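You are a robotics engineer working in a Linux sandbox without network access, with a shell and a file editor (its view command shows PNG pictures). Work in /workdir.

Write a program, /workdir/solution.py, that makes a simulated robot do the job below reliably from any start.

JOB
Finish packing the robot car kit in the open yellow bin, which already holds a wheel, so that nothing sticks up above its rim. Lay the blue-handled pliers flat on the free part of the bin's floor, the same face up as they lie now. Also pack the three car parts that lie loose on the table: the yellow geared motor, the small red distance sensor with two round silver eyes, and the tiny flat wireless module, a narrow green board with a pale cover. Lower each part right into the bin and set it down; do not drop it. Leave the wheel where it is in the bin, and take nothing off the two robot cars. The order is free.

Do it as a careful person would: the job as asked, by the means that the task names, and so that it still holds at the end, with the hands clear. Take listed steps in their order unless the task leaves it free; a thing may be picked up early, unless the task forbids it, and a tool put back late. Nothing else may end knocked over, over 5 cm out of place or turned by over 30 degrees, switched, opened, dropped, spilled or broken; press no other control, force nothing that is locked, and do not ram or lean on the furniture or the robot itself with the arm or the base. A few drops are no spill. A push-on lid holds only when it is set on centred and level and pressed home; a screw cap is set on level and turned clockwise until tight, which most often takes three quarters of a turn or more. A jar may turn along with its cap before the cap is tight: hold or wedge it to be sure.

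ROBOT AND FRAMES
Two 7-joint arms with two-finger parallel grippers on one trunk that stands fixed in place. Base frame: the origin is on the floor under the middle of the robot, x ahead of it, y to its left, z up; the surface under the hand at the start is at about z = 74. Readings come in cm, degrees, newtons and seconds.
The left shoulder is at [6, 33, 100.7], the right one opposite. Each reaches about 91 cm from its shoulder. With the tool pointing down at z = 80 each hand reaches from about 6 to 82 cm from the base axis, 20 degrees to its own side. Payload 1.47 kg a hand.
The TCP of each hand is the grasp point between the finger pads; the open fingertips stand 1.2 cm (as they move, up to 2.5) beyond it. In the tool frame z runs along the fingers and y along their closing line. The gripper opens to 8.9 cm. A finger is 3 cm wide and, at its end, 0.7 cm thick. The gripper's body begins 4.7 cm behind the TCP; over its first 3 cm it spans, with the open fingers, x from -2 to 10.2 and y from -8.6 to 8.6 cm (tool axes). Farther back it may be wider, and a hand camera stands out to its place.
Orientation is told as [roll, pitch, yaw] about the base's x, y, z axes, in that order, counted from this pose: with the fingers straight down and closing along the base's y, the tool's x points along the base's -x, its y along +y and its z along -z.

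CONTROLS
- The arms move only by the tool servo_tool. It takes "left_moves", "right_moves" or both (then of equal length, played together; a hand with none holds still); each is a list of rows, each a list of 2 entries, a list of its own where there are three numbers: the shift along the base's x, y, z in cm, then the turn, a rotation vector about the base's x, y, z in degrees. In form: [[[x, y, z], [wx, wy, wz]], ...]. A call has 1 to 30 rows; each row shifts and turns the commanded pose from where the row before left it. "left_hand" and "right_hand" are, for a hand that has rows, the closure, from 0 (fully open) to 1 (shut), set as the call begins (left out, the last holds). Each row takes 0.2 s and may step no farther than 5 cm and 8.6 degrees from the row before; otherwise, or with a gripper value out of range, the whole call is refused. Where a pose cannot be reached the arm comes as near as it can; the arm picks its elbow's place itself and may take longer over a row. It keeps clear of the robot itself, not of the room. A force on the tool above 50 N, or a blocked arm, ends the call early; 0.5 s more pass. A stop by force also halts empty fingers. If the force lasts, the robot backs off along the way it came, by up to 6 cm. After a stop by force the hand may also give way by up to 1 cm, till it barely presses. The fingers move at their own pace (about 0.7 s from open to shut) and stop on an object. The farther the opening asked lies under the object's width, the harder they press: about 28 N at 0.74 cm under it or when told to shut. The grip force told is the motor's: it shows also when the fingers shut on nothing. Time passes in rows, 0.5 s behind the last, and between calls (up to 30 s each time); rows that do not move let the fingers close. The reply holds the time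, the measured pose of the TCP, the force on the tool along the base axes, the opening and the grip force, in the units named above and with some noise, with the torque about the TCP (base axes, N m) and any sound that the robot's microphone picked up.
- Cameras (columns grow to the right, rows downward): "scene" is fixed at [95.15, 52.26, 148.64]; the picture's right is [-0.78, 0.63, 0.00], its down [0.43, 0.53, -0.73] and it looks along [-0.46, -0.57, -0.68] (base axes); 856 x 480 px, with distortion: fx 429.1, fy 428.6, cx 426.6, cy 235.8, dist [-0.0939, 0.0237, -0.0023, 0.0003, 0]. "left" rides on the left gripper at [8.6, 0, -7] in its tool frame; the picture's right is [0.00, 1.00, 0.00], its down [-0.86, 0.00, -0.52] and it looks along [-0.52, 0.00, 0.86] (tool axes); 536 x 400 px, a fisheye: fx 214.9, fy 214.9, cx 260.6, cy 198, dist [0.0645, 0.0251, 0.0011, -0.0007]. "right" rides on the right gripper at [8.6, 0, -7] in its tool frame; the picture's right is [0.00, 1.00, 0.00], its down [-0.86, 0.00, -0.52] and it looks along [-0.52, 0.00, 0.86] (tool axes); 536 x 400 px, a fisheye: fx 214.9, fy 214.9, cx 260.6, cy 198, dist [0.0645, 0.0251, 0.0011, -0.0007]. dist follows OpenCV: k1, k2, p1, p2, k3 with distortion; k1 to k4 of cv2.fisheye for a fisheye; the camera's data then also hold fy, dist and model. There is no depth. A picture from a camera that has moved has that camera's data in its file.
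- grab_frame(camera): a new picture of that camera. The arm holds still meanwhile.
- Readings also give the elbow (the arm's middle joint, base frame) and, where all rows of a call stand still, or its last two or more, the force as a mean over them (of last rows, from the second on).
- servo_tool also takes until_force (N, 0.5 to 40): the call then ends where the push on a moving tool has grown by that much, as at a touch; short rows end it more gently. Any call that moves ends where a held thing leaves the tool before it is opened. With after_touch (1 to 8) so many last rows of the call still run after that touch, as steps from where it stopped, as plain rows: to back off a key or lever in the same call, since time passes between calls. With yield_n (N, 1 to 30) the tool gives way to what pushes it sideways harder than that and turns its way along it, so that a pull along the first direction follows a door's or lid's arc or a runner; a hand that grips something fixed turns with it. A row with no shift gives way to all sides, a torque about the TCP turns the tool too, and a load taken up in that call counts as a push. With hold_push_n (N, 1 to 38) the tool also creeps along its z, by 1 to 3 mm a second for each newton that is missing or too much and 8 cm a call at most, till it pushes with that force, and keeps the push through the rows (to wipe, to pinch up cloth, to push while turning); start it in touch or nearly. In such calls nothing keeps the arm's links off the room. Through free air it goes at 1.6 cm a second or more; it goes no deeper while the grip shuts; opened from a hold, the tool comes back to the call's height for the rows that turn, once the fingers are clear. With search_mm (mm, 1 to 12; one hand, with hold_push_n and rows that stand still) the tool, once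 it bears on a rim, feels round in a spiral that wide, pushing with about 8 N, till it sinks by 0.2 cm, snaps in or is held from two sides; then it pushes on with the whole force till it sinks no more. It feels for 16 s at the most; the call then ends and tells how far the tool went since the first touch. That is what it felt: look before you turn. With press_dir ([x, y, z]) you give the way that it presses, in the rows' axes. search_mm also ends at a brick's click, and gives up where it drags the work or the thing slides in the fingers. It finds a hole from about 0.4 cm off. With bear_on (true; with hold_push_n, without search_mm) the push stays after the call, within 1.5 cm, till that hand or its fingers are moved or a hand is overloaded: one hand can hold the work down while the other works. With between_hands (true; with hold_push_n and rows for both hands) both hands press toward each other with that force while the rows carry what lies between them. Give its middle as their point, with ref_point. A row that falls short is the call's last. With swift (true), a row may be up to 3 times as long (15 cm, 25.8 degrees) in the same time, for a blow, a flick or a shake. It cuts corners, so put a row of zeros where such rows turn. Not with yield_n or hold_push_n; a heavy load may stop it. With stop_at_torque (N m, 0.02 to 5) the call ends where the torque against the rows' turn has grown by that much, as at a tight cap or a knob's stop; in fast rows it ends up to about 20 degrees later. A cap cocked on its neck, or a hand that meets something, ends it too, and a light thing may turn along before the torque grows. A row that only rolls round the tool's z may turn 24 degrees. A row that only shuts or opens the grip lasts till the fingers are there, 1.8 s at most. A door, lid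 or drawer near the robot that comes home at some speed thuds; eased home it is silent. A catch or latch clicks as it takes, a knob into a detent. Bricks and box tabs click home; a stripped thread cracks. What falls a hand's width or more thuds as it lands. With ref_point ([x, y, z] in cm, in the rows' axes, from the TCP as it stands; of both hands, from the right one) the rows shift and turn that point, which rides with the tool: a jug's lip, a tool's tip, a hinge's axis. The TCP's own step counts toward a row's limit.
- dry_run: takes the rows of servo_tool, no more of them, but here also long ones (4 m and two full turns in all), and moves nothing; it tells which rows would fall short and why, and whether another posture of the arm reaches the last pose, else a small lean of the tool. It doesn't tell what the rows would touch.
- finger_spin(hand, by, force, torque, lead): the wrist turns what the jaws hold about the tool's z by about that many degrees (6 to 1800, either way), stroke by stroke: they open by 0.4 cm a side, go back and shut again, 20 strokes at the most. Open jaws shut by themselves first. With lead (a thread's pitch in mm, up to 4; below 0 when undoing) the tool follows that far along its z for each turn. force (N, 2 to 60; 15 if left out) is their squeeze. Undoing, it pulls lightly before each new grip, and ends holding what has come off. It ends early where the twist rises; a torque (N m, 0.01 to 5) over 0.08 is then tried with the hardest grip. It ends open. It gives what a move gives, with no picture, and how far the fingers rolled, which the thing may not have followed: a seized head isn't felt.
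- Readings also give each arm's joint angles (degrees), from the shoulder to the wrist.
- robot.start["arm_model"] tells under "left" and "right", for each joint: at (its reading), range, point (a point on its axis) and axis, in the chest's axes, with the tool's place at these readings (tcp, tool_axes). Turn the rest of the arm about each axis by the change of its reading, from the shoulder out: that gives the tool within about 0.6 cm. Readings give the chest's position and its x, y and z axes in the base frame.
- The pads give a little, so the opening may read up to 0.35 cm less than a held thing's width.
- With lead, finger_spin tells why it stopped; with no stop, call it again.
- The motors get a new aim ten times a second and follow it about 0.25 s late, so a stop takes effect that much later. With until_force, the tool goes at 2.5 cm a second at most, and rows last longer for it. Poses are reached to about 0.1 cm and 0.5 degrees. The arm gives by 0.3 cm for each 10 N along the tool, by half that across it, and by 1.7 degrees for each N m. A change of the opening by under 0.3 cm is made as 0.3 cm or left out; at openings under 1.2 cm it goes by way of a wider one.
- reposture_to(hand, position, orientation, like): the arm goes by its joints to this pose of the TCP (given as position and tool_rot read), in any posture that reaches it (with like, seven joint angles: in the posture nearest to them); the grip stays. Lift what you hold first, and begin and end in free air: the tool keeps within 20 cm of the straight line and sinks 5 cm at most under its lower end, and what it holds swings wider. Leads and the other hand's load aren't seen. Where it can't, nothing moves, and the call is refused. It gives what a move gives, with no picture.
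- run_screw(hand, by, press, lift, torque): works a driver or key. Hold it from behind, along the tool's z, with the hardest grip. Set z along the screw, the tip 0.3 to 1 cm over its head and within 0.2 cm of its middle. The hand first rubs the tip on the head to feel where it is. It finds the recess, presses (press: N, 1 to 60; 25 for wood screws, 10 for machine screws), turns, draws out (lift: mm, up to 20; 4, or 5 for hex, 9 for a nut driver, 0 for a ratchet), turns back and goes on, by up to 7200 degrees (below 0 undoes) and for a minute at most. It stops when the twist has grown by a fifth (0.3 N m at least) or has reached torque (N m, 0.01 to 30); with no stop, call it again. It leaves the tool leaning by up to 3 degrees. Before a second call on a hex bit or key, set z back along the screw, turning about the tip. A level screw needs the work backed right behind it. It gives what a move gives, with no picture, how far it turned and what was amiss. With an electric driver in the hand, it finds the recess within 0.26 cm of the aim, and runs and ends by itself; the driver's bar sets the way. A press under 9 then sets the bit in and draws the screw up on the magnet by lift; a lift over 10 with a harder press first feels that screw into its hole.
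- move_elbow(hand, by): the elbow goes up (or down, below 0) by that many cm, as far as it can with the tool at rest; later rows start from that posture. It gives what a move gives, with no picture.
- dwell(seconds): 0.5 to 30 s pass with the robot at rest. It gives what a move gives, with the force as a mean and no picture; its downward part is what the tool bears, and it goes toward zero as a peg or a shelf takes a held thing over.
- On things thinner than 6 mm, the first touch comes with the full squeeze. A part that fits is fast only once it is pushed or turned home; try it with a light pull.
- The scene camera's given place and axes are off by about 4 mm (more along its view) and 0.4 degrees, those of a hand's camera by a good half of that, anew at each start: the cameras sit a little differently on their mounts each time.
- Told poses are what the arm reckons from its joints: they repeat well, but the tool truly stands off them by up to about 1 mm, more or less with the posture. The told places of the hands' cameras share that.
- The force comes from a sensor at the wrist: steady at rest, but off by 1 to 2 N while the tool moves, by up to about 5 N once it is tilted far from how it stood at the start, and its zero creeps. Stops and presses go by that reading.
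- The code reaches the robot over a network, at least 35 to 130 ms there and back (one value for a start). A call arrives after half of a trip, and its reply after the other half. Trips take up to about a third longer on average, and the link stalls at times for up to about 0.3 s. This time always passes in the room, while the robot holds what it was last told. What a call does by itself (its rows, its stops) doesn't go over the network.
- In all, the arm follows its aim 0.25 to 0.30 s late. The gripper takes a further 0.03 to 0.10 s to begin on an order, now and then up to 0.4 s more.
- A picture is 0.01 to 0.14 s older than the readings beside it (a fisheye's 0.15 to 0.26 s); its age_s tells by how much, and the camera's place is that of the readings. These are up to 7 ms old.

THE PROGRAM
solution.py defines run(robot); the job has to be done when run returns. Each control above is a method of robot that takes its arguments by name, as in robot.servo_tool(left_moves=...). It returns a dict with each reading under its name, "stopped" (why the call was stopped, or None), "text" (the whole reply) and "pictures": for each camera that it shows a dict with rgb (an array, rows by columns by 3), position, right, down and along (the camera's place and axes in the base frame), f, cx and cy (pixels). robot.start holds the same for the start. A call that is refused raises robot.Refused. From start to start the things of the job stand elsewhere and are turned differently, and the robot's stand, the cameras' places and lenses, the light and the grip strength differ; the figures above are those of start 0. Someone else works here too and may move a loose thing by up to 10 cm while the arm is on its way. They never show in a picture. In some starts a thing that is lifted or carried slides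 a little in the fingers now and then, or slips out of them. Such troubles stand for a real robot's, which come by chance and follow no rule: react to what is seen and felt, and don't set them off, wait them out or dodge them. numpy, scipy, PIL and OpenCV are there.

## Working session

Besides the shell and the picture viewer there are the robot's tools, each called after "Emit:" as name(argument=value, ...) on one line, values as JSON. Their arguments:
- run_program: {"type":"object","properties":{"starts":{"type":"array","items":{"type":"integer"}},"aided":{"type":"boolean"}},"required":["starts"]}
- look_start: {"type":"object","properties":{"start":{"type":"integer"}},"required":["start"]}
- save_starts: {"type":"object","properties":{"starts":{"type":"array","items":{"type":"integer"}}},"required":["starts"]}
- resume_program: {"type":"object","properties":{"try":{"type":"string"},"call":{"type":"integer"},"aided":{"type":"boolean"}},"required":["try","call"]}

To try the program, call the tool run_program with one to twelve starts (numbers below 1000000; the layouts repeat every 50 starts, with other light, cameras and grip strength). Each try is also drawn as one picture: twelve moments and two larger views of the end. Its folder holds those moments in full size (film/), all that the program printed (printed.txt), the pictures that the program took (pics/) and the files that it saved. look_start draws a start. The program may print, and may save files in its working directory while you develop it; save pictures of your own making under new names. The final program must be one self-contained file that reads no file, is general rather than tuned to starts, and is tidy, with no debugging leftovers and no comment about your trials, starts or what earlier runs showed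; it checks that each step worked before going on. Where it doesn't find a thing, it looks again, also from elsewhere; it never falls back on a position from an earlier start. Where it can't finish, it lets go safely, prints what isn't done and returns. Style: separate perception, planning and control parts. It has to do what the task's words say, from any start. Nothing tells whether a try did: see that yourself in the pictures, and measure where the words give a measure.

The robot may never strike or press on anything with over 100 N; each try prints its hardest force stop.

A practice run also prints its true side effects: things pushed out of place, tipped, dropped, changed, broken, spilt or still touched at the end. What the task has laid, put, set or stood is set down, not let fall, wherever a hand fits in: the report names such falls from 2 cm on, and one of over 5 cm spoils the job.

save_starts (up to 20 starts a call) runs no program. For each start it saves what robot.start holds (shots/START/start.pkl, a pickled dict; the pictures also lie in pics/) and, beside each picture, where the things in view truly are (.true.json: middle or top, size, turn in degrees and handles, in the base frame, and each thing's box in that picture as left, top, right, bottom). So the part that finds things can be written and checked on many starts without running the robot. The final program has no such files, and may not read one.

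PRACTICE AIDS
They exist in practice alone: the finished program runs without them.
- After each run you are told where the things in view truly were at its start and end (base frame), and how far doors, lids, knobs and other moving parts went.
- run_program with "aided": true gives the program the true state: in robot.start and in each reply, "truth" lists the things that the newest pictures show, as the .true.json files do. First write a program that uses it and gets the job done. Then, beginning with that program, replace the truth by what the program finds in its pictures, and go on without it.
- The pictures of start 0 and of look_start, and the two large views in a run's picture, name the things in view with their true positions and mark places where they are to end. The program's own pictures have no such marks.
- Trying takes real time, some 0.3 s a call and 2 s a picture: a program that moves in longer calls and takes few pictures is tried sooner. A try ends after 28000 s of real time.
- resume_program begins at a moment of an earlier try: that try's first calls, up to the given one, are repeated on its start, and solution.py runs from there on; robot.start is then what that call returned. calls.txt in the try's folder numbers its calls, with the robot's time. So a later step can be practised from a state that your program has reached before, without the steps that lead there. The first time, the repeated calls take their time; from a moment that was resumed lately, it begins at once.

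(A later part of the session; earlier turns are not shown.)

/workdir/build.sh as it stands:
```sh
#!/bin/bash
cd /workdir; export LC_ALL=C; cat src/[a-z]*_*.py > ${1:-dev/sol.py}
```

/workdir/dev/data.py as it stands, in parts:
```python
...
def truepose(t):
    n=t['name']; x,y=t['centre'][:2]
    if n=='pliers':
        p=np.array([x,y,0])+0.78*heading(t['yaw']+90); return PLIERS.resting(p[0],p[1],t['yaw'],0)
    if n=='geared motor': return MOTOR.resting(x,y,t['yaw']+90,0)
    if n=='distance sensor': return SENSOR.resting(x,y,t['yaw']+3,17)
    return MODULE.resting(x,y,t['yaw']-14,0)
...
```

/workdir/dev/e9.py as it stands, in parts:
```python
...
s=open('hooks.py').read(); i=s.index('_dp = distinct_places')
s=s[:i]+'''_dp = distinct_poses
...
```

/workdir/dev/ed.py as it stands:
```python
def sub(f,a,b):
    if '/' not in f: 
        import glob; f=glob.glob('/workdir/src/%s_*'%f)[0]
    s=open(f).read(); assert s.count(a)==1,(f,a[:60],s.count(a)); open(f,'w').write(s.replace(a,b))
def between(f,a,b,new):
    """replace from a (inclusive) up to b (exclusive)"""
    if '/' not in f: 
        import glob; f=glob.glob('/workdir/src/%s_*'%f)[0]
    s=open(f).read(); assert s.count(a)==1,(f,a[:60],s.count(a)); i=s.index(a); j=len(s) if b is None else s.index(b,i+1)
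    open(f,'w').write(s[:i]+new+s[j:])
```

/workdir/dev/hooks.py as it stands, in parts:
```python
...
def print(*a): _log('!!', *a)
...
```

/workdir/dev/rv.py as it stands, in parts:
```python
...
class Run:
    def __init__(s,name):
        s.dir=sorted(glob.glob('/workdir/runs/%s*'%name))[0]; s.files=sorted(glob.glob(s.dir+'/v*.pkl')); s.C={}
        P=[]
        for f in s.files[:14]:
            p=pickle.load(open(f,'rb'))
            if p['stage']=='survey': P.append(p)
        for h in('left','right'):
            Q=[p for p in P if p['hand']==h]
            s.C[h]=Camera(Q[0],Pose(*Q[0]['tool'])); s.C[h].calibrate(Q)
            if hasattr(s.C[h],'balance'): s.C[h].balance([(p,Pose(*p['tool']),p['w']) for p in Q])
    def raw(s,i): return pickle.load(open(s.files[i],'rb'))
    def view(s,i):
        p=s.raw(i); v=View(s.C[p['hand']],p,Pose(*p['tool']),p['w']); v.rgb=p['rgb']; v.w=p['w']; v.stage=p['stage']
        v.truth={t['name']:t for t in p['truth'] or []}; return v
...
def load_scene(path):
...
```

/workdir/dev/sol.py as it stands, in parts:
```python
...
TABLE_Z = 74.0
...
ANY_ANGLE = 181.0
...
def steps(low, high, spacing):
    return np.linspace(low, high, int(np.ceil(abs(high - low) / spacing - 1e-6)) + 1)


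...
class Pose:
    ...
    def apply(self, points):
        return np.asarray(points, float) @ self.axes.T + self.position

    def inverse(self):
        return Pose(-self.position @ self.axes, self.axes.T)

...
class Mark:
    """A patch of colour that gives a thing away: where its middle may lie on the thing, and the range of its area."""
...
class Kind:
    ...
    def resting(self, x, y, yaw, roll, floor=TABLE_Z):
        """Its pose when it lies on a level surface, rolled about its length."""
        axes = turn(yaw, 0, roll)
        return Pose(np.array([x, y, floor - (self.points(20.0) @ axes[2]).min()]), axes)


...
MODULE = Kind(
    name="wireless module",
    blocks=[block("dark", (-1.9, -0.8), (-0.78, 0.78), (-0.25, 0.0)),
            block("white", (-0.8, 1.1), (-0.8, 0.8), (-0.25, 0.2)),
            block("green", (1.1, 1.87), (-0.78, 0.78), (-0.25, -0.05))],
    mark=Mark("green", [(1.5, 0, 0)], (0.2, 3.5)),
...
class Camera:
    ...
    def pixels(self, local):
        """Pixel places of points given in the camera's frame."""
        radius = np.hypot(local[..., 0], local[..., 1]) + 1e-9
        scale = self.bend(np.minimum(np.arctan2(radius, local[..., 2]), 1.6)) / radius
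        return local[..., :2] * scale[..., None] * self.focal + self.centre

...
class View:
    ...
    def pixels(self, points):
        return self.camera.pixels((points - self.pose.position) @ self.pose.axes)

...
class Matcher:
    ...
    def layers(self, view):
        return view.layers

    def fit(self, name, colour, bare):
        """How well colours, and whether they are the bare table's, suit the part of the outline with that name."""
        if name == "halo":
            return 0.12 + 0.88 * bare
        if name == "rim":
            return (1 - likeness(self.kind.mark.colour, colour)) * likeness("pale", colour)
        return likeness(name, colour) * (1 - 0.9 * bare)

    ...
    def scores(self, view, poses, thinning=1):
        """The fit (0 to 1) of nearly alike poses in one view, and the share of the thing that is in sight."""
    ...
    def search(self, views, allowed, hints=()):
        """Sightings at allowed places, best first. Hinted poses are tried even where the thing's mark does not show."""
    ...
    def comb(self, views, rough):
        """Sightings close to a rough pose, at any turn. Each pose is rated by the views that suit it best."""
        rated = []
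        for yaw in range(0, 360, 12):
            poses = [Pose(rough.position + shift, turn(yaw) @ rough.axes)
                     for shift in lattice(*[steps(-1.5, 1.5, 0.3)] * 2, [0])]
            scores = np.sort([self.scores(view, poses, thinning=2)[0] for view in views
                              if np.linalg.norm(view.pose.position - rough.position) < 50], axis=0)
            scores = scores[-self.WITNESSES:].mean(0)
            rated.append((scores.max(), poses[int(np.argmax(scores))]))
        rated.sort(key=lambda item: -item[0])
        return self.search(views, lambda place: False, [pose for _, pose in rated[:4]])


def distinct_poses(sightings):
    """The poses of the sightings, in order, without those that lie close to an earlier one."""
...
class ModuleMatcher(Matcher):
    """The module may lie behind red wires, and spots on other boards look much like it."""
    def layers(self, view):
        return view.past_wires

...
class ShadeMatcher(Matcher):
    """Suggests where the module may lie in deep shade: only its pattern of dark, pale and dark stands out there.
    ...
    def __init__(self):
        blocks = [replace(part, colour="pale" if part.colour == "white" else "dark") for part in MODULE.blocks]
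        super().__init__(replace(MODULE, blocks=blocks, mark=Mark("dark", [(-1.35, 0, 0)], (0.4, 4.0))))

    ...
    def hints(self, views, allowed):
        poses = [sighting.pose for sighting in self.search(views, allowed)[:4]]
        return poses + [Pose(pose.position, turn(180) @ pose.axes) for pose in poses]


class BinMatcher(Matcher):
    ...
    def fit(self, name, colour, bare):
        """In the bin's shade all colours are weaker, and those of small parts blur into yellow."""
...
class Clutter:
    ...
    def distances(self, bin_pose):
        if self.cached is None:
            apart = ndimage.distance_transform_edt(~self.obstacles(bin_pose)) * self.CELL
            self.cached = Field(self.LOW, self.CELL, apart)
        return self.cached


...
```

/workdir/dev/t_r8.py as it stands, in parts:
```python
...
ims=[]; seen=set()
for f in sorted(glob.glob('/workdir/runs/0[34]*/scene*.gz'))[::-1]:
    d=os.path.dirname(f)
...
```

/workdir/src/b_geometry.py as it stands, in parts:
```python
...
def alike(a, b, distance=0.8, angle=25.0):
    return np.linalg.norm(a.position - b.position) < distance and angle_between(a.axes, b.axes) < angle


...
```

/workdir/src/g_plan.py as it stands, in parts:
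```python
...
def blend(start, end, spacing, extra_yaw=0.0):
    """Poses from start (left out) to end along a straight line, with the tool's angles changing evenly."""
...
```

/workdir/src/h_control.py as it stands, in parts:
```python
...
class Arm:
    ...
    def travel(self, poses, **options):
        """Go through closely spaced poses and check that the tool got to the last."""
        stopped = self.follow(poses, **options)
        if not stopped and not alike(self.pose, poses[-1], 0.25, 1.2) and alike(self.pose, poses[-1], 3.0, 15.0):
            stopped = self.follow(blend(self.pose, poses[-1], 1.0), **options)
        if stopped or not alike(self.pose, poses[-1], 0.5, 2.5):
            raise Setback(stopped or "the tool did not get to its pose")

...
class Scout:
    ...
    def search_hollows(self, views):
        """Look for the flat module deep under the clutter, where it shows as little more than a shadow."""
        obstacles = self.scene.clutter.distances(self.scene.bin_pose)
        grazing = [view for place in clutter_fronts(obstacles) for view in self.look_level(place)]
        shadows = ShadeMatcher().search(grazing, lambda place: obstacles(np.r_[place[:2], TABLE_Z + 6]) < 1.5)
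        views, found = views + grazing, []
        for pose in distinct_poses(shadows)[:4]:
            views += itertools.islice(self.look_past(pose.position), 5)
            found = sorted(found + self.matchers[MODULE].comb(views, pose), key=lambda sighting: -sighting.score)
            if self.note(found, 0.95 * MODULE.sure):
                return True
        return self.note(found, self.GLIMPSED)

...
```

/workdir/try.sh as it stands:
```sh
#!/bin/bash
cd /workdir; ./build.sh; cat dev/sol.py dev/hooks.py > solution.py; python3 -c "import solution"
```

```bash
cd /workdir/dev && python3 - <<'E'
from ed import *
between('h','''        for index, goals in enumerate(zip(poses, low_poses)):''','''                    arm.travel([pose], until_force=6.0)''','''        for index, (goal, low_goal) in enumerate(zip(poses, low_poses)):
            try:
                while not alike(pose, goal := low_goal if most > self.STIR else goal, 0.05, 0.3):
                    pose = blend(pose, goal, 0.55)[0]
''')
E
cd .. && ./try.sh && sed -n 590,612p src/h_control.py; python3 --version; grep -n "^def blend" -A14 src/b_geometry.py; grep -n "^def alike" -A10 src/b_geometry.py; grep -n "class Stroke" -A140 src/g_plan.py; cat dev/t_shade3.py
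```

```text
    def go_gently(self, arm, poses, low_poses, place):
        """Go through poses in short steps, watching the clutter about the place.

        Once it has stirred, the low poses are taken instead. If it moves along all the same, the arm goes back.
        """
        pushed = self.scout.watch(place)
        most, pose = pushed(), arm.pose
        limit = max(self.HARMLESS_PUSH, most + 0.4)
        for index, (goal, low_goal) in enumerate(zip(poses, low_poses)):
            try:
                while not alike(pose, goal := low_goal if most > self.STIR else goal, 0.05, 0.3):
                    pose = blend(pose, goal, 0.55)[0]
                    arm.travel([pose], until_force=6.0)
                    most = max(most, pushed())
                    if most > limit:
                        raise Setback("they push the clutter along")
            except Setback:
                arm.travel(through([arm.pose] + low_poses[:max(index, 1)][::-1], 0.4))
                raise

    def rake(self, arm, stroke):
        """Make a stroke with the held pliers. They give a little in the fingers as their jaws meet the table."""
        self.carry(arm, stroke.tool_poses(arm.load)[0].shifted(UP * 2.5))
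Python 3.13.15
85:def alike(a, b, distance=0.8, angle=25.0):
86-    return np.linalg.norm(a.position - b.position) < distance and angle_between(a.axes, b.axes) < angle
87-
88-
89-def flat_pose(x, y, yaw, z=TABLE_Z):
90-    return Pose(np.array([x, y, z], float), turn(yaw))
91-
92-
93-def tip_reach(opening):
94-    """How far the fingertips stand beyond the TCP; the linkage pushes them out as they close."""
95-    return np.sqrt(5.5 ** 2 - (opening / 2 - 0.9) ** 2) - 3.0
500:class Stroke:
501-    """A move of the pliers' jaws that rakes a thing out from under the clutter's edge.
502-
503-    The jaws go in along their length on a course, from `run_up` before the thing, and at the end draw back by
504-    `run_out`. They are rolled so that the handle on their `free_side` rides higher than the held one.
505-    Each kind of stroke gives the thing's `track` and the `pliers_poses`, on request as `low` as they can be.
506-    """
507-    thing: Sighting
508-    free_side: int
509-    course: float
510-    length: int
511-    run_up: float = field(default=0.0, init=False)
512-    run_out: float = field(default=0.0, init=False)
513-
514-    def tool_poses(self, load, low=False):
515-        return [pose @ load.held.inverse() for pose in self.pliers_poses(low)]
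516-
517-    def same_way(self, other):
518-        return (type(self) is type(other) and self.free_side == other.free_side and abs(self.course - other.course) < 20
519-                and alike(self.thing.pose, other.thing.pose, 2.5, ANY_ANGLE))
520-
521-
522-@dataclass
523-class Sweep(Stroke):
524-    """The jaws go in beside the thing and push it across, swinging like a wiper.
525-
526-    They meet it at `contact` ahead of the pliers' middle.
527-    """
528-    side: int
529-    contact: float
530-    swing: float
531-
532-    GAP = 1.55
533-    PITCH = 8.0
534-    ROLL = 8.0
535-    CLEAR_BEHIND = -3.0
536-
537-    @functools.cached_property
538-    def frames(self):
539-        """Level frames on the table under the jaws while they go across, a centimetre apart."""
540-        pose, across = self.thing.pose, self.side * heading(self.course + 90)
541-        beside = (pose.apply(self.thing.kind.points(20.0)) @ across).max() - pose.position @ across + self.GAP
542-        frames = [flat_pose(*(pose.position + beside * across)[:2], self.course)]
543-        for course in self.course - self.side * self.swing * np.linspace(0, 1, self.length + 1)[1:]:
544-            frames.append(Pose(frames[-1].position + heading(course - 90 * self.side), turn(course)))
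545-        return frames
546-
547-    @functools.cached_property
548-    def track(self):
549-        return [frame @ self.frames[0].inverse() @ self.thing.pose for frame in self.frames]
550-
551-    def pliers_poses(self, low=False):
552-        first, last = self.frames[0], self.frames[-1]
553-        aside = last.shifted(self.side * last.axes[:, 1])
554-        going = [first.shifted(-back * first.axes[:, 0]) for back in steps(self.run_up, 0, 1.0)[:-1]] + self.frames
555-        leaving = [aside.shifted(-back * last.axes[:, 0]) for back in steps(0, self.run_out, 1.5)]
556-        axes = turn(0, self.PITCH, self.ROLL * self.free_side)
557-        offset = at_height(Pose(-self.contact * axes[:, 0], axes), PLIERS.points(20.0), 0.0)
558-        return [frame @ offset for frame in going + leaving]
559-
560-    def awkwardness(self):
561-        return 2.0 * (self.contact - 5.2) + 0.01 * self.swing
562-
563-
564-@dataclass
565-class Pull(Stroke):
566-    """The jaws go in over a flat thing and dip behind it; their sloping underside draws it back by its far edge.
567-
568-    They grow steeper as they come out, so that they do not ride up on it.
569-    """
570-    pitch: float
571-
572-    OVERREACH = 1.5
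573-    STEEPENING = 2.0
574-    FLATTEST = 8.0
575-    STEEPEST = 16.0
576-    NOD = 5.0
577-    NOD_POINT = np.array([-0.5, 0.0, 0.0])
578-    ROLL = 12.0
579-    CLEAR_BEHIND = -5.0
580-
581-    @functools.cached_property
582-    def track(self):
583-        return [self.thing.pose.shifted(-back * heading(self.course)) for back in range(self.length + 1)]
584-
585-    def dipped(self, back, low):
586-        """The pliers with their tip on the table, when they have drawn the thing back by so much."""
587-        thing, corners = self.thing.pose, PLIERS.points(20.0)
588-        offsets = self.thing.kind.points(0.3) @ thing.axes.T @ turn(self.course)
589-        behind = offsets[np.abs(offsets[:, 1]) < 0.6, 0].max() + self.OVERREACH
590-        pitch = self.FLATTEST if low else min(self.pitch + self.STEEPENING * back, self.STEEPEST)
591-        axes = turn(self.course, pitch, self.ROLL * self.free_side)
592-        middle = thing.position + (behind - back) * heading(self.course) - corners[:, 0].max() * axes[:, 0]
593-        return at_height(Pose(middle, axes), corners, TABLE_Z)
594-
595-    def pliers_poses(self, low=False):
596-        def raised(pose, distances):
597-            axes = turn(self.course, -self.NOD) @ turn(-self.course) @ pose.axes
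598-            middle = pose.apply(self.NOD_POINT) - axes @ self.NOD_POINT
599-            return [Pose(middle - distance * heading(self.course), axes) for distance in distances]
600-
601-        pulling = [self.dipped(back, low) for back in range(self.length + 1)]
602-        start = pulling[0].shifted(-self.run_up * heading(self.course))
603-        going = [start] + raised(pulling[0], steps(self.run_up, 0, 1.0))
604-        return going + pulling + raised(pulling[-1], steps(0, self.run_out, 1.5))
605-
606-    def awkwardness(self):
607-        return 0.1 * (14 - self.pitch)
608-
609-
610-def stroke_choices(sighting, free_side):
611-    for course, length, side in itertools.product(range(-90, 91, 10), (6, 9, 12, 15), (1, -1)):
612-        for contact, swing in itertools.product((5.2, 6.2), (0, 20, 40, 60)):
613-            if swing <= 5 * length:
614-                yield Sweep(sighting, free_side, course, length, side, contact, swing)
615-    if sighting.pose.apply(sighting.kind.points(20.0))[:, 2].max() < TABLE_Z + 0.8:
616-        for course, length, pitch in itertools.product(range(-90, 91, 5), (9, 12, 15, 18), (Pull.FLATTEST, 14)):
617-            yield Pull(sighting, free_side, course, length, pitch)
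618-
619-
620-def way_out(obstacles, pliers):
621-    """How far the pliers have to draw back along their length until their front half is free to rise, or None."""
622-    points, along = PLIERS.points(1.0), heading(bearing(pliers.axes[:, 0]))
623-    raised = np.vstack([pliers.apply(points[points[:, 0] > -3]) + UP * height for height in steps(0, 6, 1.5)])
624-    return next((back for back in range(6, 20) if obstacles(raised - back * along).min() > 1.5), None)
625-
626-
627-def intrusion(obstacles, room, poses, points):
628-    """About how much room that may be taken (in cubic cm) the points go through.
629-
630-    It counts the more, the deeper it lies in the clutter, and the higher: close to the table it is mostly mere shade,
631-    unless the table below has not been seen either.
632-    """
633-    swept = np.vstack([pose.apply(points) for pose in poses])
634-    cells = 0.5 * np.unique(np.round(swept[obstacles(swept) < LEAST_ROOM] / 0.5), axis=0)
635-    if not len(cells):
636-        return 0.0
637-    standing = obstacles(cells * [1, 1, 0] + TABLE_Z * UP) < 0.1
638-    weights = 0.5 + (np.minimum(room(cells), 0) / 4) ** 4 + 6.0 * np.clip(cells[:, 2] - TABLE_Z - 1.5, 0, 1)
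639-    return (weights + 10.0 * standing).sum() / 8
640-
from rv import *
R=Run('020_start7'); M=ShadeMatcher(); th=MODULE.resting(75.8,18.4,-4,0)
V=[R.view(i) for i in range(17,25)]
for v in V:
    d=v.pose.position-th.position
    print('cam',v.pose.position,'el %.0f'%np.degrees(np.arcsin(d[2]/np.linalg.norm(d))),M.scores(v,[th])[0],Matcher(MODULE).scores(v,[th])[0],len(M.seeds(v)))
t=time.time(); f=M.search(V,lambda p:True); print([(round(s.score,2),s.pose.position[:2].round(1).tolist(),round(bearing(s.pose.axes[:,0]))) for s in f[:8]],time.time()-t)
from t_crop import crop
N=Matcher(MODULE); ims=[]
for s in f[:8]:
    B=M.best_views(V,s.pose)
    flip=Pose(s.pose.position,turn(180)@s.pose.axes)
    print(s.pose.position[:2],len(B),np.array([M.scores(v,[s.pose])[0][0] for v in B]),np.array([N.scores(v,[s.pose])[0][0] for v in B]),np.array([N.scores(v,[flip])[0][0] for v in B]))
    ims.append(crop(B[0],s.pose.position,30,4))
save(ims,4)
```

```bash
cd /workdir/dev && python3 - <<'E'
from ed import *
sub('h','''        for index, (goal, low_goal) in enumerate(zip(poses, low_poses)):''','''        for index in range(len(poses)):''')
sub('h','''goal := low_goal if most > self.STIR else goal, 0.05''','''goal := (low_poses if most > self.STIR else poses)[index], 0.05''')
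E
cd .. && ./try.sh; cd dev; cat > t_seed.py <<'E'
from rv import *
import sys
R=Run(sys.argv[1]); M=ShadeMatcher()
import json,re
txt=open(R.dir+'/log.txt').read()
th=None
for i in range(len(R.files)):
    t={t['name']:t for t in R.raw(i)['truth'] or []}
    k=[n for n in t if 'wireless' in n or 'module' in n]
    if k: tt=t[k[0]]; break
print(tt)
th=truepose(MODULE,tt) if True else None
print(th.position)
for i in range(int(sys.argv[2]),int(sys.argv[3])):
    v=R.view(i); s,seen=M.scores(v,[th])
    if s[0]<0.4: continue
    mask=(M.fit('dark',M.layers(v),0.0)>0.45)&v.visible
    count,labels,stats,_=cv2.connectedComponentsWithStats(mask.astype(np.uint8))
    out=[]
    for key in (-1.35,0,1.35):
        p=v.pixels(th.apply(np.array([[key,0,0.]])))[0].round().astype(int)
        win=labels[p[1]-2:p[1]+3,p[0]-2:p[0]+3]
        rng=np.linalg.norm(th.position-v.pose.position)
        out.append([(int(stats[l,4]),round(float(stats[l,4]*(rng/v.camera.focal[0])**2),2)) for l in set(win.ravel())-{0}])
    print(i,'%.2f'%s[0],'ray z %.2f rng %.0f'%(v.rays[p[1],p[0],2],rng),out)
E
grep -n "def truepose" -A12 data.py; python3 t_seed.py 075_start1047 20 75
```

```text
29:def truepose(t):
30-    n=t['name']; x,y=t['centre'][:2]
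31-    if n=='pliers':
32-        p=np.array([x,y,0])+0.78*heading(t['yaw']+90); return PLIERS.resting(p[0],p[1],t['yaw'],0)
33-    if n=='geared motor': return MOTOR.resting(x,y,t['yaw']+90,0)
34-    if n=='distance sensor': return SENSOR.resting(x,y,t['yaw']+3,17)
35-    return MODULE.resting(x,y,t['yaw']-14,0)
36-def show(M,v,pose,R=40,z=3,txt=''):
37-    c=v.pixels(pose.position); g=M.outline((pose.position-v.pose.position)@pose.axes)
38-    A=np.array([[z,0,(R-c[0])*z],[0,z,(R-c[1])*z]])
39-    im=cv2.warpAffine(np.ascontiguousarray(v.rgb[...,::-1]),A,(2*R*z,2*R*z),flags=cv2.INTER_CUBIC)
40-    for q in v.pixels(pose.apply(g['rim'][::5])): cv2.circle(im,tuple(((q-c+R)*z).round().astype(int)),0,(255,0,255),-1)
41-    cv2.putText(im,txt,(2,12),0,.45,(0,0,255)); return imTraceback (most recent call last):
  File "/workdir/dev/t_seed.py", line 11, in <module>
    print(tt)
          ^^
NameError: name 'tt' is not defined. Did you mean: 'txt'?
```

```bash
cd /workdir/dev; ls ../runs/075_start1047* | head -20; python3 - <<'E'
from rv import *
R=Run('075_start1047')
names=set()
for i in range(len(R.files)):
    names|={t['name'] for t in R.raw(i)['truth'] or []}
print(names)
E
grep -l "1047" *.py; grep -rn "module" ../runs/075_start1047*/*.txt | head; ls ../shots | head -60 | tr '\n' ' '
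```

```text
calls.txt
film
film.png
log.txt
pics
printed.txt
scene324.gz
solution.py
v000.pkl
v001.pkl
v002.pkl
v003.pkl
v004.pkl
v005.pkl
v006.pkl
v007.pkl
v008.pkl
v009.pkl
v010.pkl
v011.pkl
set()
../runs/075_start1047/log.txt:23:[645|324] !! wireless module: it is not to be seen
../runs/075_start1047/log.txt:48:[855|403] !! Not done: wireless module
0 1 10 11 12 13 14 15 16 17 18 19 2 3 4 5 6 7 8 9 
```

```bash
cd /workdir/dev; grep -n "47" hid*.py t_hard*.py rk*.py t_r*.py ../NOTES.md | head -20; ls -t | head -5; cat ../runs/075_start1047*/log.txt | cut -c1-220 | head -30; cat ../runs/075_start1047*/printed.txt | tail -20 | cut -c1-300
```

```text
hid.py:2:HID=[('036_start157',33),('044_start201',33),('044_start207',34),('044_start137',31),('045_start129',33),('045_start257',32),('051_start237',38),('051_start287',41),('056_start337',39),('056_start387',30),('058_start307',29),('060_start40',43),('060_start47',42),('060_start48',33)]
hid6.py:9:for name,last in [('036_start157',29),('044_start137',30),('060_start40',31),('060_start47',30),('060_start48',31),('044_start201',31)]:
hid7.py:2:for name,last in [('061_start40',38),('061_start47',39),('061_start97',38),('061_start98',38)]:
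rk.py:3:_,K,_,_,_=load_scene('061_start47/scene159.gz')
rk.py:9:LOOP=cKDTree(np.vstack([polyline([(47,.5,4),(46.2,.3,2.9),(45.8,-.1,2.3),(46.4,-.8,1.85),(47.3,-1.5,2.1),(48.2,-1.7,2.9),(48.8,-1.2,3.6)],.05),polyline([(49,-.2,3.8),(49.6,-.4,3.1),(50.5,-1,3.05),(51.3,-1.2,3.8)],.05)]))
rk.py:12: 'caster':[block('',(47.3,50.7),(4.45,6.15),(-1,3)),block('',(46.9,50.2),(3.8,6.9),(2.55,4))],'stand':[block('',(59.5,66),(-.5,10.3),(-1,8))]}
rk.py:22:NAMES='058_start301 058_start307 058_start315 058_start321 058_start326 058_start328 058_start329 057_start137 057_start337 060_start47 063_start47 061_start48 063_start48 061_start40 063_start40'.split()
rk2.py:22:    cv2.rectangle(im,P(47.3,4.45),P(50.7,6.15),(0,0,255),1); cv2.rectangle(im,P(45.3,1),P(61,9.2),(255,128,0),1)
rk4.py:22:    cv2.rectangle(im,P(47.3,4.45),P(50.7,6.15),(0,0,255),1); cv2.rectangle(im,P(45.3,1),P(61,9.2),(255,128,0),1)
rk5.py:7:W=LOOP.data[::4]; NOSE=np.array([[45.35,y,3.25] for y in np.arange(1,9.3,0.3)]+[[47.3,y,3.8] for y in np.arange(0,10.3,0.3)])
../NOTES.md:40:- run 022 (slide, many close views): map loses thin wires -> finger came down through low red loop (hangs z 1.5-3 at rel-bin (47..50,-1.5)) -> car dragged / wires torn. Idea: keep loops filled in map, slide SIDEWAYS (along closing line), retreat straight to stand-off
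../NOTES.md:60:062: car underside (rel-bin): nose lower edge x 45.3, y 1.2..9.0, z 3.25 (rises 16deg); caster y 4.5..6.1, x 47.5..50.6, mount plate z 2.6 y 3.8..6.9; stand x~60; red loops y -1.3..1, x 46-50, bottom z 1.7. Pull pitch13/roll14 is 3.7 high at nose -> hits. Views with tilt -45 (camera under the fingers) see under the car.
t_seed.py
sol.py
o2.txt
o1.txt
rk7.py
[ 44|38] survey [36.04  9.91] -0.3  wheel [3.5 5.5] wire - | plie 0.90 [58.06 13.82] | gear 0.74 [ 37.04 -15.89] | dist 0.87 [72.29  8.19]
[ 44|38] plan geared right site [0.5  0.   1.83] flip -1 skew 0 tilt 0 lean 0 play 1.0 strain 0.00 cost 0.75 lvl 0.4 -> [ 2.5  -0.75] [180.   0.  -5.]
[ 44|38] plan distan left site [0.  0.  1.6] flip 1 skew 0 tilt 10 lean 0 play 1.0 strain 0.32 cost 0.94 lvl 0.4 -> [ 3.5 -4. ] [180.  10.   5.]
[176|107] candidates #29 ['0.41 [48. 19.]', '0.33 [ 57. -41.]', '0.32 [28.  4.]', '0.31 [35. -1.]', '0.31 [18. 15.]', '0.31 [15. 21.]']
[265|145] search_edges False #36
[288|150] look_level [48. 27.] 1 #37
[296|155] look_level [48. 19.] 1 #38
[327|170] look_level [53. 11.] 3 #41
[360|185] look_level [48.  3.] 3 #44
[395|200] look_level [ 50. -13.] 3 #47
[418|211] look_level [ 47. -21.] 2 #49
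[435|221] look_level [ 49. -29.] 2 #51
[465|236] look_level [ 25. -37.] 3 #54
[465|236] look_level [ 38. -45.] 0 #54
[465|236] candidates #54 ['0.68 [ 51. -16.]', '0.67 [42. 20.]', '0.62 [ 49. -44.]', '0.62 [49.  4.]', '0.60 [ 41. -41.]', '0.58 [ 21. -17.]']
[516|262] comb ['0.36', '0.32']
[564|287] comb ['0.30', '0.29']
[591|298] comb ['0.35', '0.32']
[645|324] comb ['0.33', '0.33']
[645|324] search_hollows False #71
[645|324]   setback it is not to be seen in search
[645|324] search #12-71 -
[645|324] !! wireless module: it is not to be seen
[645|324] plan pliers left site [-2.   -1.92  1.44] flip 1 skew 0 tilt 10 lean 0 play 0.6 strain 0.08 cost 1.45 lvl 0.4 -> [-0.75 -3.75] [-90.  10. -10.]
[670|330] close_in #72 0.92 
[683|336] pinch w 1.55 held [ 1.96 -1.71  2.42]
[689|337] carry w 1.55 q [ 42.   1.   1. 122.  -0.  71. 133.] elbow z 130
[690|339]   held #73 w 1.55 
[690|339] measure_bin [35.97 10.47] -0.4 
[704|343] lower True early -0.00 at [-0.75 -4.    3.38] [-90.  10. -10.] F [ 0.   0.4 -1.3] w 1.55
```

```bash
cd /workdir/dev; cat > t_seed.py <<'E'
from rv import *
import sys
R0=Run('060_start47')
tm=tb=None
for i in range(len(R0.files)):
    t={t['name']:t for t in R0.raw(i)['truth'] or []}
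    if tm is None and 'wireless module' in t: tm=t['wireless module']
    if tb is None and 'parts bin' in t: tb=t['parts bin']
print(tm,tb)
E
python3 t_seed.py; grep -n "survey" ../runs/060_start47*/log.txt | cut -c1-200
```

```text
{'name': 'wireless module', 'centre': [87.3, 18.6, 74.3], 'size': [4.1, 2.5, 0.5], 'yaw': -76.0, 'tilt': 0, 'foot_top_z': [74.0, 74.5]} {'name': 'parts bin', 'centre': [36.0, 10.0, 80.2], 'size': [15.0, 23.5, 12.5], 'yaw': 0.0, 'tilt': 0, 'foot_top_z': [74.0, 86.5], 'handles': [[36.0, -1.5, 80.5]]}
1:[ 42|38] survey [35.99  9.97] 0.1 true [36.0, 10.0] 0.0 wheel [3.5 5.5] wire - | plie 0.90 [57.81 14.13] | gear 0.76 [ 37.05 -15.82] | dist 0.91 [72.31  8.51]
```

```bash
cd /workdir/dev; cat > t_seed.py <<'E'
from rv import *
import sys
R=Run('075_start1047'); M=ShadeMatcher()
th=MODULE.resting(87.35,18.5,-90,0)
print(th.position)
for i in range(20,72):
    v=R.view(i); s,seen=M.scores(v,[th])
    if s[0]<0.4: continue
    mask=(M.fit('dark',M.layers(v),0.0)>0.45)&v.visible
    count,labels,stats,_=cv2.connectedComponentsWithStats(mask.astype(np.uint8))
    out=[]
    for key in (-1.35,0,1.35):
        p=v.pixels(th.apply(np.array([[key,0,0.]])))[0].round().astype(int)
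        win=labels[p[1]-2:p[1]+3,p[0]-2:p[0]+3]
        rng=np.linalg.norm(th.position-v.pose.position)
        out.append([(int(stats[l,4]),round(float(stats[l,4]*(rng/v.camera.focal[0])**2),2)) for l in set(win.ravel())-{0}])
    print(i,'%.2f'%s[0],'ray z %.2f rng %.0f'%(v.rays[p[1],p[0],2],rng),out)
E
python3 t_seed.py; grep -n "def grazing_poses" -A22 ../src/g_plan.py; grep -n "def evenly_lit" -A16 ../src/c_view.py;  grep -n "def ground" -A12 ../src/c_view.py
```

```text
[87.35 18.5  74.25]
20 0.44 ray z -0.88 rng 42 [[(313, 12.19)], [(313, 12.19)], []]
24 0.66 ray z -0.61 rng 27 [[(471, 7.29)], [(471, 7.29)], [(471, 7.29)]]
25 0.55 ray z -0.69 rng 24 [[(73, 0.92)], [], [(205, 2.58)]]
26 0.41 ray z -0.72 rng 28 [[(281, 4.64)], [], []]
29 0.41 ray z -0.44 rng 47 [[], [], []]
31 0.56 ray z -0.57 rng 29 [[(225, 4.17)], [(225, 4.17)], []]
32 0.55 ray z -0.73 rng 23 [[(69, 0.78)], [], [(127, 1.44)]]
34 0.53 ray z -0.67 rng 43 [[(217, 8.49)], [(217, 8.49)], []]
35 0.58 ray z -0.45 rng 44 [[(478, 19.65)], [(478, 19.65)], [(478, 19.65)]]
36 0.65 ray z -0.59 rng 49 [[(41, 2.13)], [(41, 2.13)], []]
37 0.65 ray z -0.34 rng 29 [[(248, 4.49)], [(248, 4.49)], [(248, 4.49)]]
38 0.60 ray z -0.36 rng 27 [[(584, 9.19)], [(584, 9.19)], [(584, 9.19)]]
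39 0.59 ray z -0.28 rng 34 [[(92, 2.35)], [(92, 2.35)], [(92, 2.35)]]
40 0.61 ray z -0.36 rng 27 [[(585, 9.41)], [(585, 9.41)], [(585, 9.41)]]
41 0.59 ray z -0.34 rng 29 [[(476, 8.69)], [(476, 8.69)], [(476, 8.69)]]
42 0.66 ray z -0.35 rng 28 [[(495, 8.29)], [(495, 8.29)], [(495, 8.29)]]
43 0.62 ray z -0.37 rng 27 [[(286, 4.43)], [(286, 4.43)], [(286, 4.43)]]
45 0.57 ray z -0.39 rng 25 [[(389, 5.41)], [(389, 5.41)], []]
46 0.52 ray z -0.30 rng 34 [[(224, 5.58)], [(224, 5.58)], [(224, 5.58)]]
47 0.41 ray z -0.20 rng 49 [[(544, 28.71)], [(544, 28.71)], [(544, 28.71)]]
49 0.48 ray z -0.24 rng 43 [[(362, 14.33)], [(362, 14.33)], [(362, 14.33)]]
53 0.46 ray z -0.14 rng 68 [[(356, 35.43)], [(356, 35.43)], [(356, 35.43)]]
60 0.55 ray z -0.64 rng 31 [[], [(133, 2.73)], [(133, 2.73)]]
61 0.53 ray z -0.54 rng 36 [[(502, 14.11)], [(502, 14.11)], [(502, 14.11)]]
62 0.62 ray z -0.61 rng 27 [[(235, 3.82)], [(235, 3.82)], []]
65 0.41 ray z -0.43 rng 57 [[], [], []]
68 0.54 ray z -0.65 rng 31 [[], [(125, 2.52)], [(125, 2.52)]]
69 0.46 ray z -0.57 rng 30 [[(478, 9.57)], [(478, 9.57)], []]
70 0.63 ray z -0.62 rng 27 [[(271, 4.16)], [(271, 4.16)], []]
104:def grazing_poses(mount, place, course):
105-    """Poses with the camera just over the table and looking along a course at a place, from near to far."""
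106-    axes = tool_axes(course, -45)
107-    return [Pose(np.r_[place[:2], TABLE_Z + 10.0] - back * heading(course) - axes @ mount.position, axes)
108-            for back in (21, 23, 25, 27, 30, 33)]
109-
110-
111-def low_viewpoint(kinematics, obstacles, poses):
112-    """The first of the poses that there is room for, after a pose high above that leads to it; or None."""
113-    points = hand_points(NARROW_OPENING)
114-    for pose in poses:
115-        if clearance(obstacles, [pose], points) > 2.0 and reaches(kinematics, obstacles, pose):
116-            entry = way_up(kinematics, obstacles, pose, points, SAFE_Z)
117-            if entry is not None:
118-                return entry, pose
119-    return None
120-
121-
122-def clutter_fronts(obstacles):
123-    """Places on the table just behind the near edge of the tall clutter, all along it."""
124-    rows = (lattice(steps(55, 90, 1), [y], [TABLE_Z]) for y in steps(45, -35, 8))
125-    covered = (row[obstacles(row + 6 * UP) < 0.5] for row in rows)
126-    return [places[0] + [5, 0, 0] for places in covered if len(places)]
133:    def evenly_lit(self):
134-        """The layers with each pixel's light taken against that of its neighbourhood."""
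135-        light = self.colour[..., 0]
136-        ground = cv2.medianBlur(np.clip(200 + 60 * light, 0, 255).astype(np.uint8), 31).astype(np.float32)
137-        return np.dstack([1.3 * (light - (cv2.GaussianBlur(ground, (0, 0), 2) - 200) / 60), self.layers[..., 1:]])
138-
139-    @functools.cached_property
140-    def past_wires(self):
141-        """The layers with red and orange pixels counted as out of sight."""
142-        return np.dstack([self.colour, self.layers[..., 3] * (self.colour[..., 1] < 0.2)])
143-
144-    def pixels(self, points):
145-        return self.camera.pixels((points - self.pose.position) @ self.pose.axes)
146-
147-    def ground(self, mask, height=0.0):
148-        """Where the rays of the masked pixels meet the level that high above the table."""
149-        rays = self.rays[mask]
147:    def ground(self, mask, height=0.0):
148-        """Where the rays of the masked pixels meet the level that high above the table."""
149-        rays = self.rays[mask]
150-        length = (TABLE_Z + height - self.pose.position[2]) / np.minimum(rays[:, 2], -1e-3)
151-        return self.pose.position + rays * length[:, None]
152-
```

```bash
cd /workdir/dev; grep -l "search_hollows" ../runs/*/log.txt | while read f; do echo "$f: $(grep 'search_hollows\|search_edges' $f | cut -c1-60 | tr '\n' ' ')"; grep "candidates\|comb" $f | cut -c1-170 | sed 's/^/      /'; done | tail -70
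```

```text
../runs/068_start97/log.txt: [260|155] search_edges False #38 [663|357] search_hollows False #77 
      [163|107] candidates #29 ['0.45 [48. 20.]', '0.36 [ 49. -31.]', '0.36 [43. 30.]', '0.35 [ 53. -64.]', '0.34 [ 64. -31.]', '0.34 [ 54. -28.]']
      [466|249] candidates #56 ['0.75 [52.  9.]', '0.72 [26. 44.]', '0.69 [46. 17.]', '0.69 [ 51. -15.]', '0.64 [54. 14.]', '0.59 [48.  4.]']
../runs/068_start98/log.txt: [300|173] search_edges False #42 [619|315] search_hollows True #70 
      [204|127] candidates #33 ['0.39 [ 56. -22.]', '0.39 [ 51. -32.]', '0.38 [42. 30.]', '0.36 [47. 19.]', '0.33 [15. 21.]', '0.33 [ 46. -10.]']
      [571|289] candidates #65 ['0.80 [51.  9.]', '0.69 [ 51. -16.]', '0.67 [54. 14.]', '0.63 [49.  4.]', '0.55 [ 53. -26.]', '0.54 [ 49. -45.]']
../runs/070_start97/log.txt: [263|156] search_edges False #38 [608|324] search_hollows True #71 [1332|763] search_edges False #139 [1600|890] search_hollows True #164 
      [165|108] candidates #29 ['0.44 [48. 20.]', '0.38 [43. 30.]', '0.37 [ 49. -31.]', '0.33 [ 54. -29.]', '0.33 [ 53. -64.]', '0.32 [16. 21.]']
      [463|248] candidates #56 ['0.80 [26. 44.]', '0.74 [52.  9.]', '0.70 [ 51. -15.]', '0.66 [42. 31.]', '0.64 [54. 15.]', '0.57 [ 49. -45.]']
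      [1238|715] candidates #130 ['0.42 [47. 20.]', '0.39 [ 49. -31.]', '0.38 [72. 10.]', '0.37 [67. 18.]', '0.36 [ 43. -25.]', '0.36 [ 53. -64.]']
      [1554|864] candidates #159 ['0.74 [52.  9.]', '0.69 [ 51. -15.]', '0.64 [50.  5.]', '0.63 [ 49. -45.]', '0.63 [54. 16.]', '0.55 [53. -3.]']
../runs/070_start98/log.txt: [268|155] search_edges False #38 [682|362] search_hollows False #79 
      [179|112] candidates #30 ['0.45 [48. 19.]', '0.35 [ 49. -41.]', '0.33 [15. 21.]', '0.32 [ 54. -25.]', '0.31 [ 70. -33.]', '0.27 [ 53. -33.]']
      [506|261] candidates #59 ['0.81 [51. 10.]', '0.69 [ 51. -15.]', '0.68 [52. 16.]', '0.63 [49.  4.]', '0.57 [ 53. -20.]', '0.54 [ 49. -43.]']
../runs/071_start147/log.txt: [258|153] search_edges False #38 [510|270] search_hollows True #61 [1143|652] search_edges True #118 
      [170|107] candidates #29 ['0.45 [43. 30.]', '0.44 [48. 19.]', '0.43 [35.  0.]', '0.37 [ 51. -44.]', '0.36 [ 63. -17.]', '0.34 [ 57. -42.]']
      [457|244] candidates #56 ['0.75 [53. 10.]', '0.69 [ 51. -15.]', '0.64 [ 49. -45.]', '0.63 [ 53. -42.]', '0.61 [50.  4.]', '0.54 [ 23. -70.]']
      [510|270] comb ['0.59', '0.56']
../runs/071_start98/log.txt: [279|163] search_edges False #40 [587|305] search_hollows True #68 
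      [186|117] candidates #31 ['0.37 [ 52. -33.]', '0.36 [ 53. -24.]', '0.36 [47. 19.]', '0.35 [ 60. -21.]', '0.33 [ 46. -10.]', '0.33 [15. 21.]']
      [541|279] candidates #63 ['0.80 [51.  9.]', '0.69 [52. 16.]', '0.68 [ 51. -15.]', '0.63 [50.  4.]', '0.55 [ 53. -26.]']
      [587|305] comb ['0.57']
../runs/073_start197/log.txt: [228|129] search_edges False #33 [497|252] search_hollows True #57 
      [167|107] candidates #29 ['0.35 [45. 27.]', '0.35 [64. 11.]', '0.34 [ 56. -41.]', '0.34 [ 64. -15.]', '0.34 [ 57. -35.]', '0.33 [61. 17.]']
      [432|221] candidates #51 ['0.79 [27. 43.]', '0.71 [52.  9.]', '0.67 [62. -1.]', '0.66 [ 51. -15.]', '0.64 [ 52. -42.]', '0.61 [50.  5.]']
      [446|227] comb ['0.38', '0.36']
      [497|252] comb ['0.60']
../runs/075_start1047/log.txt: [265|145] search_edges False #36 [645|324] search_hollows False #71 
      [176|107] candidates #29 ['0.41 [48. 19.]', '0.33 [ 57. -41.]', '0.32 [28.  4.]', '0.31 [35. -1.]', '0.31 [18. 15.]', '0.31 [15. 21.]']
      [465|236] candidates #54 ['0.68 [ 51. -16.]', '0.67 [42. 20.]', '0.62 [ 49. -44.]', '0.62 [49.  4.]', '0.60 [ 41. -41.]', '0.58 [ 21. -17.]']
      [516|262] comb ['0.36', '0.32']
      [564|287] comb ['0.30', '0.29']
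      [591|298] comb ['0.35', '0.32']
      [645|324] comb ['0.33', '0.33']
```

```bash
cd /workdir/dev; cat > t_seed2.py <<'E'
from rv import *
import sys
from multiprocessing import Pool
CASES=[('075_start1047',37,55),('073_start197',34,52),('071_start147',39,57),('071_start98',41,64),('070_start97',39,57),('068_start97',39,57)]
def work(c):
    R=Run(c[0]); V=[R.view(i) for i in range(c[1],c[2])]
    out=[]
    sc,*_=load_scene(c[0]+'*/scene*.gz') if glob.glob('/workdir/runs/'+c[0]+'*/scene*.gz') else (None,)
    obstacles=sc.clutter.distances(sc.bin_pose)
    ok=lambda place: obstacles(np.r_[place[:2], TABLE_Z + 6]) < 1.5
    for name,pts,area in (('old',[(-1.35,0,0)],(0.4,4.0)),('wide',[(-1.35,0,0),(0,0,0)],(0.4,7.0)),('wider',[(-1.35,0,0),(0,0,0)],(0.4,10.0))):
        M=ShadeMatcher(); M.kind=replace(M.kind,mark=Mark('dark',pts,area)); t=time.time()
        f=M.search(V,ok); keep=[]
        for s in f:
            if not any(alike(s.pose,k.pose,4.5,ANY_ANGLE) for k in keep): keep.append(s)
        out.append('%s %s %.0fs '%(c[0],name,time.time()-t)+' '.join('%.2f%s'%(s.score,(sc.bin_pose.inverse()@s.pose).position[:2].round().astype(int).tolist()) for s in keep[:7]))
    return '\n'.join(out)
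with Pool(2) as p:
    for o in p.imap(work,CASES): print(o)
E
ls ../runs/0{75_start1047,73_start197,71_start147,71_start98,70_start97,68_start97}*/scene*.gz | head -20; OMP_NUM_THREADS=1 timeout 500 python3 t_seed2.py
```

```text
../runs/068_start97/scene158.gz
../runs/068_start97/scene357.gz
../runs/070_start97/scene1119.gz
../runs/071_start147/scene847.gz
../runs/073_start197/scene529.gz
../runs/073_start197/scene664.gz
../runs/075_start1047/scene324.gz
075_start1047 old 2s 0.70[46, 17] 0.68[51, -16] 0.67[42, 21] 0.62[50, -44] 0.62[49, 4] 0.61[41, -41] 0.58[54, -19]
075_start1047 wide 3s 0.74[53, 10] 0.71[24, 43] 0.69[52, 16] 0.68[51, -16] 0.67[42, 21] 0.62[49, 4] 0.53[24, -71]
075_start1047 wider 2s 0.74[53, 10] 0.71[24, 43] 0.69[52, 16] 0.68[51, -16] 0.67[42, 21] 0.62[49, 4] 0.53[24, -71]
073_start197 old 2s 0.80[26, 44] 0.71[52, 9] 0.67[62, 0] 0.66[51, -15] 0.64[52, -41] 0.61[50, 5] 0.59[54, -1]
073_start197 wide 3s 0.80[26, 44] 0.73[42, 31] 0.71[52, 9] 0.69[51, 16] 0.65[44, -20] 0.64[50, -14] 0.61[50, 5]
073_start197 wider 3s 0.80[26, 44] 0.73[42, 31] 0.71[52, 9] 0.69[51, 16] 0.65[44, -20] 0.64[50, -14] 0.61[50, 5]
071_start147 old 2s 0.75[53, 10] 0.69[51, -15] 0.64[49, -45] 0.63[53, -42] 0.60[49, 4] 0.54[24, -70]
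071_start147 wide 3s 0.75[53, 10] 0.69[51, -15] 0.64[49, -45] 0.63[53, -42] 0.60[49, 4] 0.54[24, -70]
071_start147 wider 3s 0.75[53, 10] 0.69[51, -15] 0.64[49, -45] 0.63[53, -42] 0.60[49, 4] 0.54[24, -70]ls: cannot access '../runs/071_start98*/scene*.gz': No such file or directory
multiprocessing.pool.RemoteTraceback: 
"""
Traceback (most recent call last):
  File "/workdir/dev/t_seed2.py", line 9, in work
    obstacles=sc.clutter.distances(sc.bin_pose)
              ^^^^^^^^^^
AttributeError: 'NoneType' object has no attribute 'clutter'
"""

The above exception was the direct cause of the following exception:

Traceback (most recent call last):
  File "/workdir/dev/t_seed2.py", line 19, in <module>
    for o in p.imap(work,CASES): print(o)
             ~~~~~~^^^^^^^^^^^^
AttributeError: 'NoneType' object has no attribute 'clutter'
```

```bash
cd /workdir/dev; cat > t_seed3.py <<'E'
from rv import *
import sys,re
from multiprocessing import Pool
CASES=[]
for f in sorted(glob.glob('/workdir/runs/0[67]*/log.txt')):
    t=open(f).read()
    m=re.search(r'search_edges True #(\d+)',t); m2=re.search(r'search #(\d+)-(\d+)',t)
    if m and m2 and abs(int(m2[2])-int(m[1]))<2 and len(glob.glob(f[:-7]+'v*.pkl'))>int(m[1]): CASES.append((f.split('/')[-2],int(m2[1]),int(m[1])))
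print(CASES)
def work(c):
    R=Run(c[0]); V=[R.view(i) for i in range(c[1],c[2]+1)]
    out=[]
    for name,pts,area in (('old',[(-1.35,0,0)],(0.4,4.0)),('wide',[(-1.35,0,0),(0,0,0)],(0.4,7.0))):
        M=ShadeMatcher(); M.kind=replace(M.kind,mark=Mark('dark',pts,area)); t=time.time()
        ok=lambda p: not(abs(p[0]-36)<9 and abs(p[1]-10)<13)
        f=ModuleMatcher(MODULE).search(V,ok,M.hints(V,ok))
        out.append('%s '%name+' '.join('%.2f%s'%(s.score,s.pose.position[:2].round().astype(int).tolist()) for s in f[:2]))
    return c[0]+' '+' | '.join(out)
with Pool(2) as p:
    for o in p.imap(work,CASES[-16:]): print(o,flush=True)
E
OMP_NUM_THREADS=1 timeout 400 python3 t_seed3.py
```

```text
[('068_start87', 12, 31), ('068_start90', 12, 34), ('070_start87', 12, 31), ('070_start90', 12, 32), ('071_start140', 12, 32), ('071_start148', 12, 42), ('073_start190', 12, 31), ('073_start198', 12, 33), ('073_start437', 12, 39), ('075_start1007', 12, 34), ('075_start1037', 12, 31), ('075_start1040', 12, 33)]
068_start87 old 0.66[85, 4] 0.41[70, 16] | wide 0.66[85, 4] 0.41[70, 16]
068_start90 old 0.70[82, 16] 0.45[77, 32] | wide 0.70[82, 16] 0.45[77, 32]
070_start87 old 0.70[85, 4] 0.41[70, 16] | wide 0.70[85, 4] 0.41[66, -25]
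070_start90 old 0.70[82, 16] 0.46[77, 32] | wide 0.70[82, 16] 0.46[77, 32]
071_start140 old 0.63[82, 16] 0.44[79, 34] | wide 0.63[82, 16] 0.44[79, 34]
071_start148 old 0.55[82, 24] 0.44[76, 32] | wide 0.51[82, 24] 0.44[76, 32]
073_start190 old 0.65[82, 16] 0.45[79, 34] | wide 0.65[82, 16] 0.45[79, 34]
073_start198 old 0.60[82, 24] 0.44[74, 45] | wide 0.60[82, 24] 0.44[74, 45]
073_start437 old 0.61[85, 4] 0.52[74, 26] | wide 0.61[85, 4] 0.52[74, 26]
075_start1007 old 0.69[76, 18] 0.43[79, 34] | wide 0.69[76, 18] 0.43[79, 34]
075_start1037 old 0.72[85, 4] 0.39[79, 13] | wide 0.72[85, 4] 0.39[79, 13]
075_start1040 old 0.66[82, 16] 0.44[87, -7] | wide 0.66[82, 16] 0.44[87, -7]
```

```bash
cd /workdir/dev && python3 - <<'E'
from ed import *
sub('d','''mark=Mark("dark", [(-1.35, 0, 0)], (0.4, 4.0))))''','''mark=Mark("dark", [(-1.35, 0, 0), (0, 0, 0)], (0.4, 7.0))))''')
sub('d','''steps(-1.5, 1.5, 0.3)] * 2''','''steps(-2.1, 2.1, 0.3)] * 2''')
sub('h','''distinct_poses(shadows)[:4]''','''distinct_poses(shadows)[:6]''')
E
cd .. && ./try.sh; awk 'length>120' src/*.py
```

```text
(no output)
```

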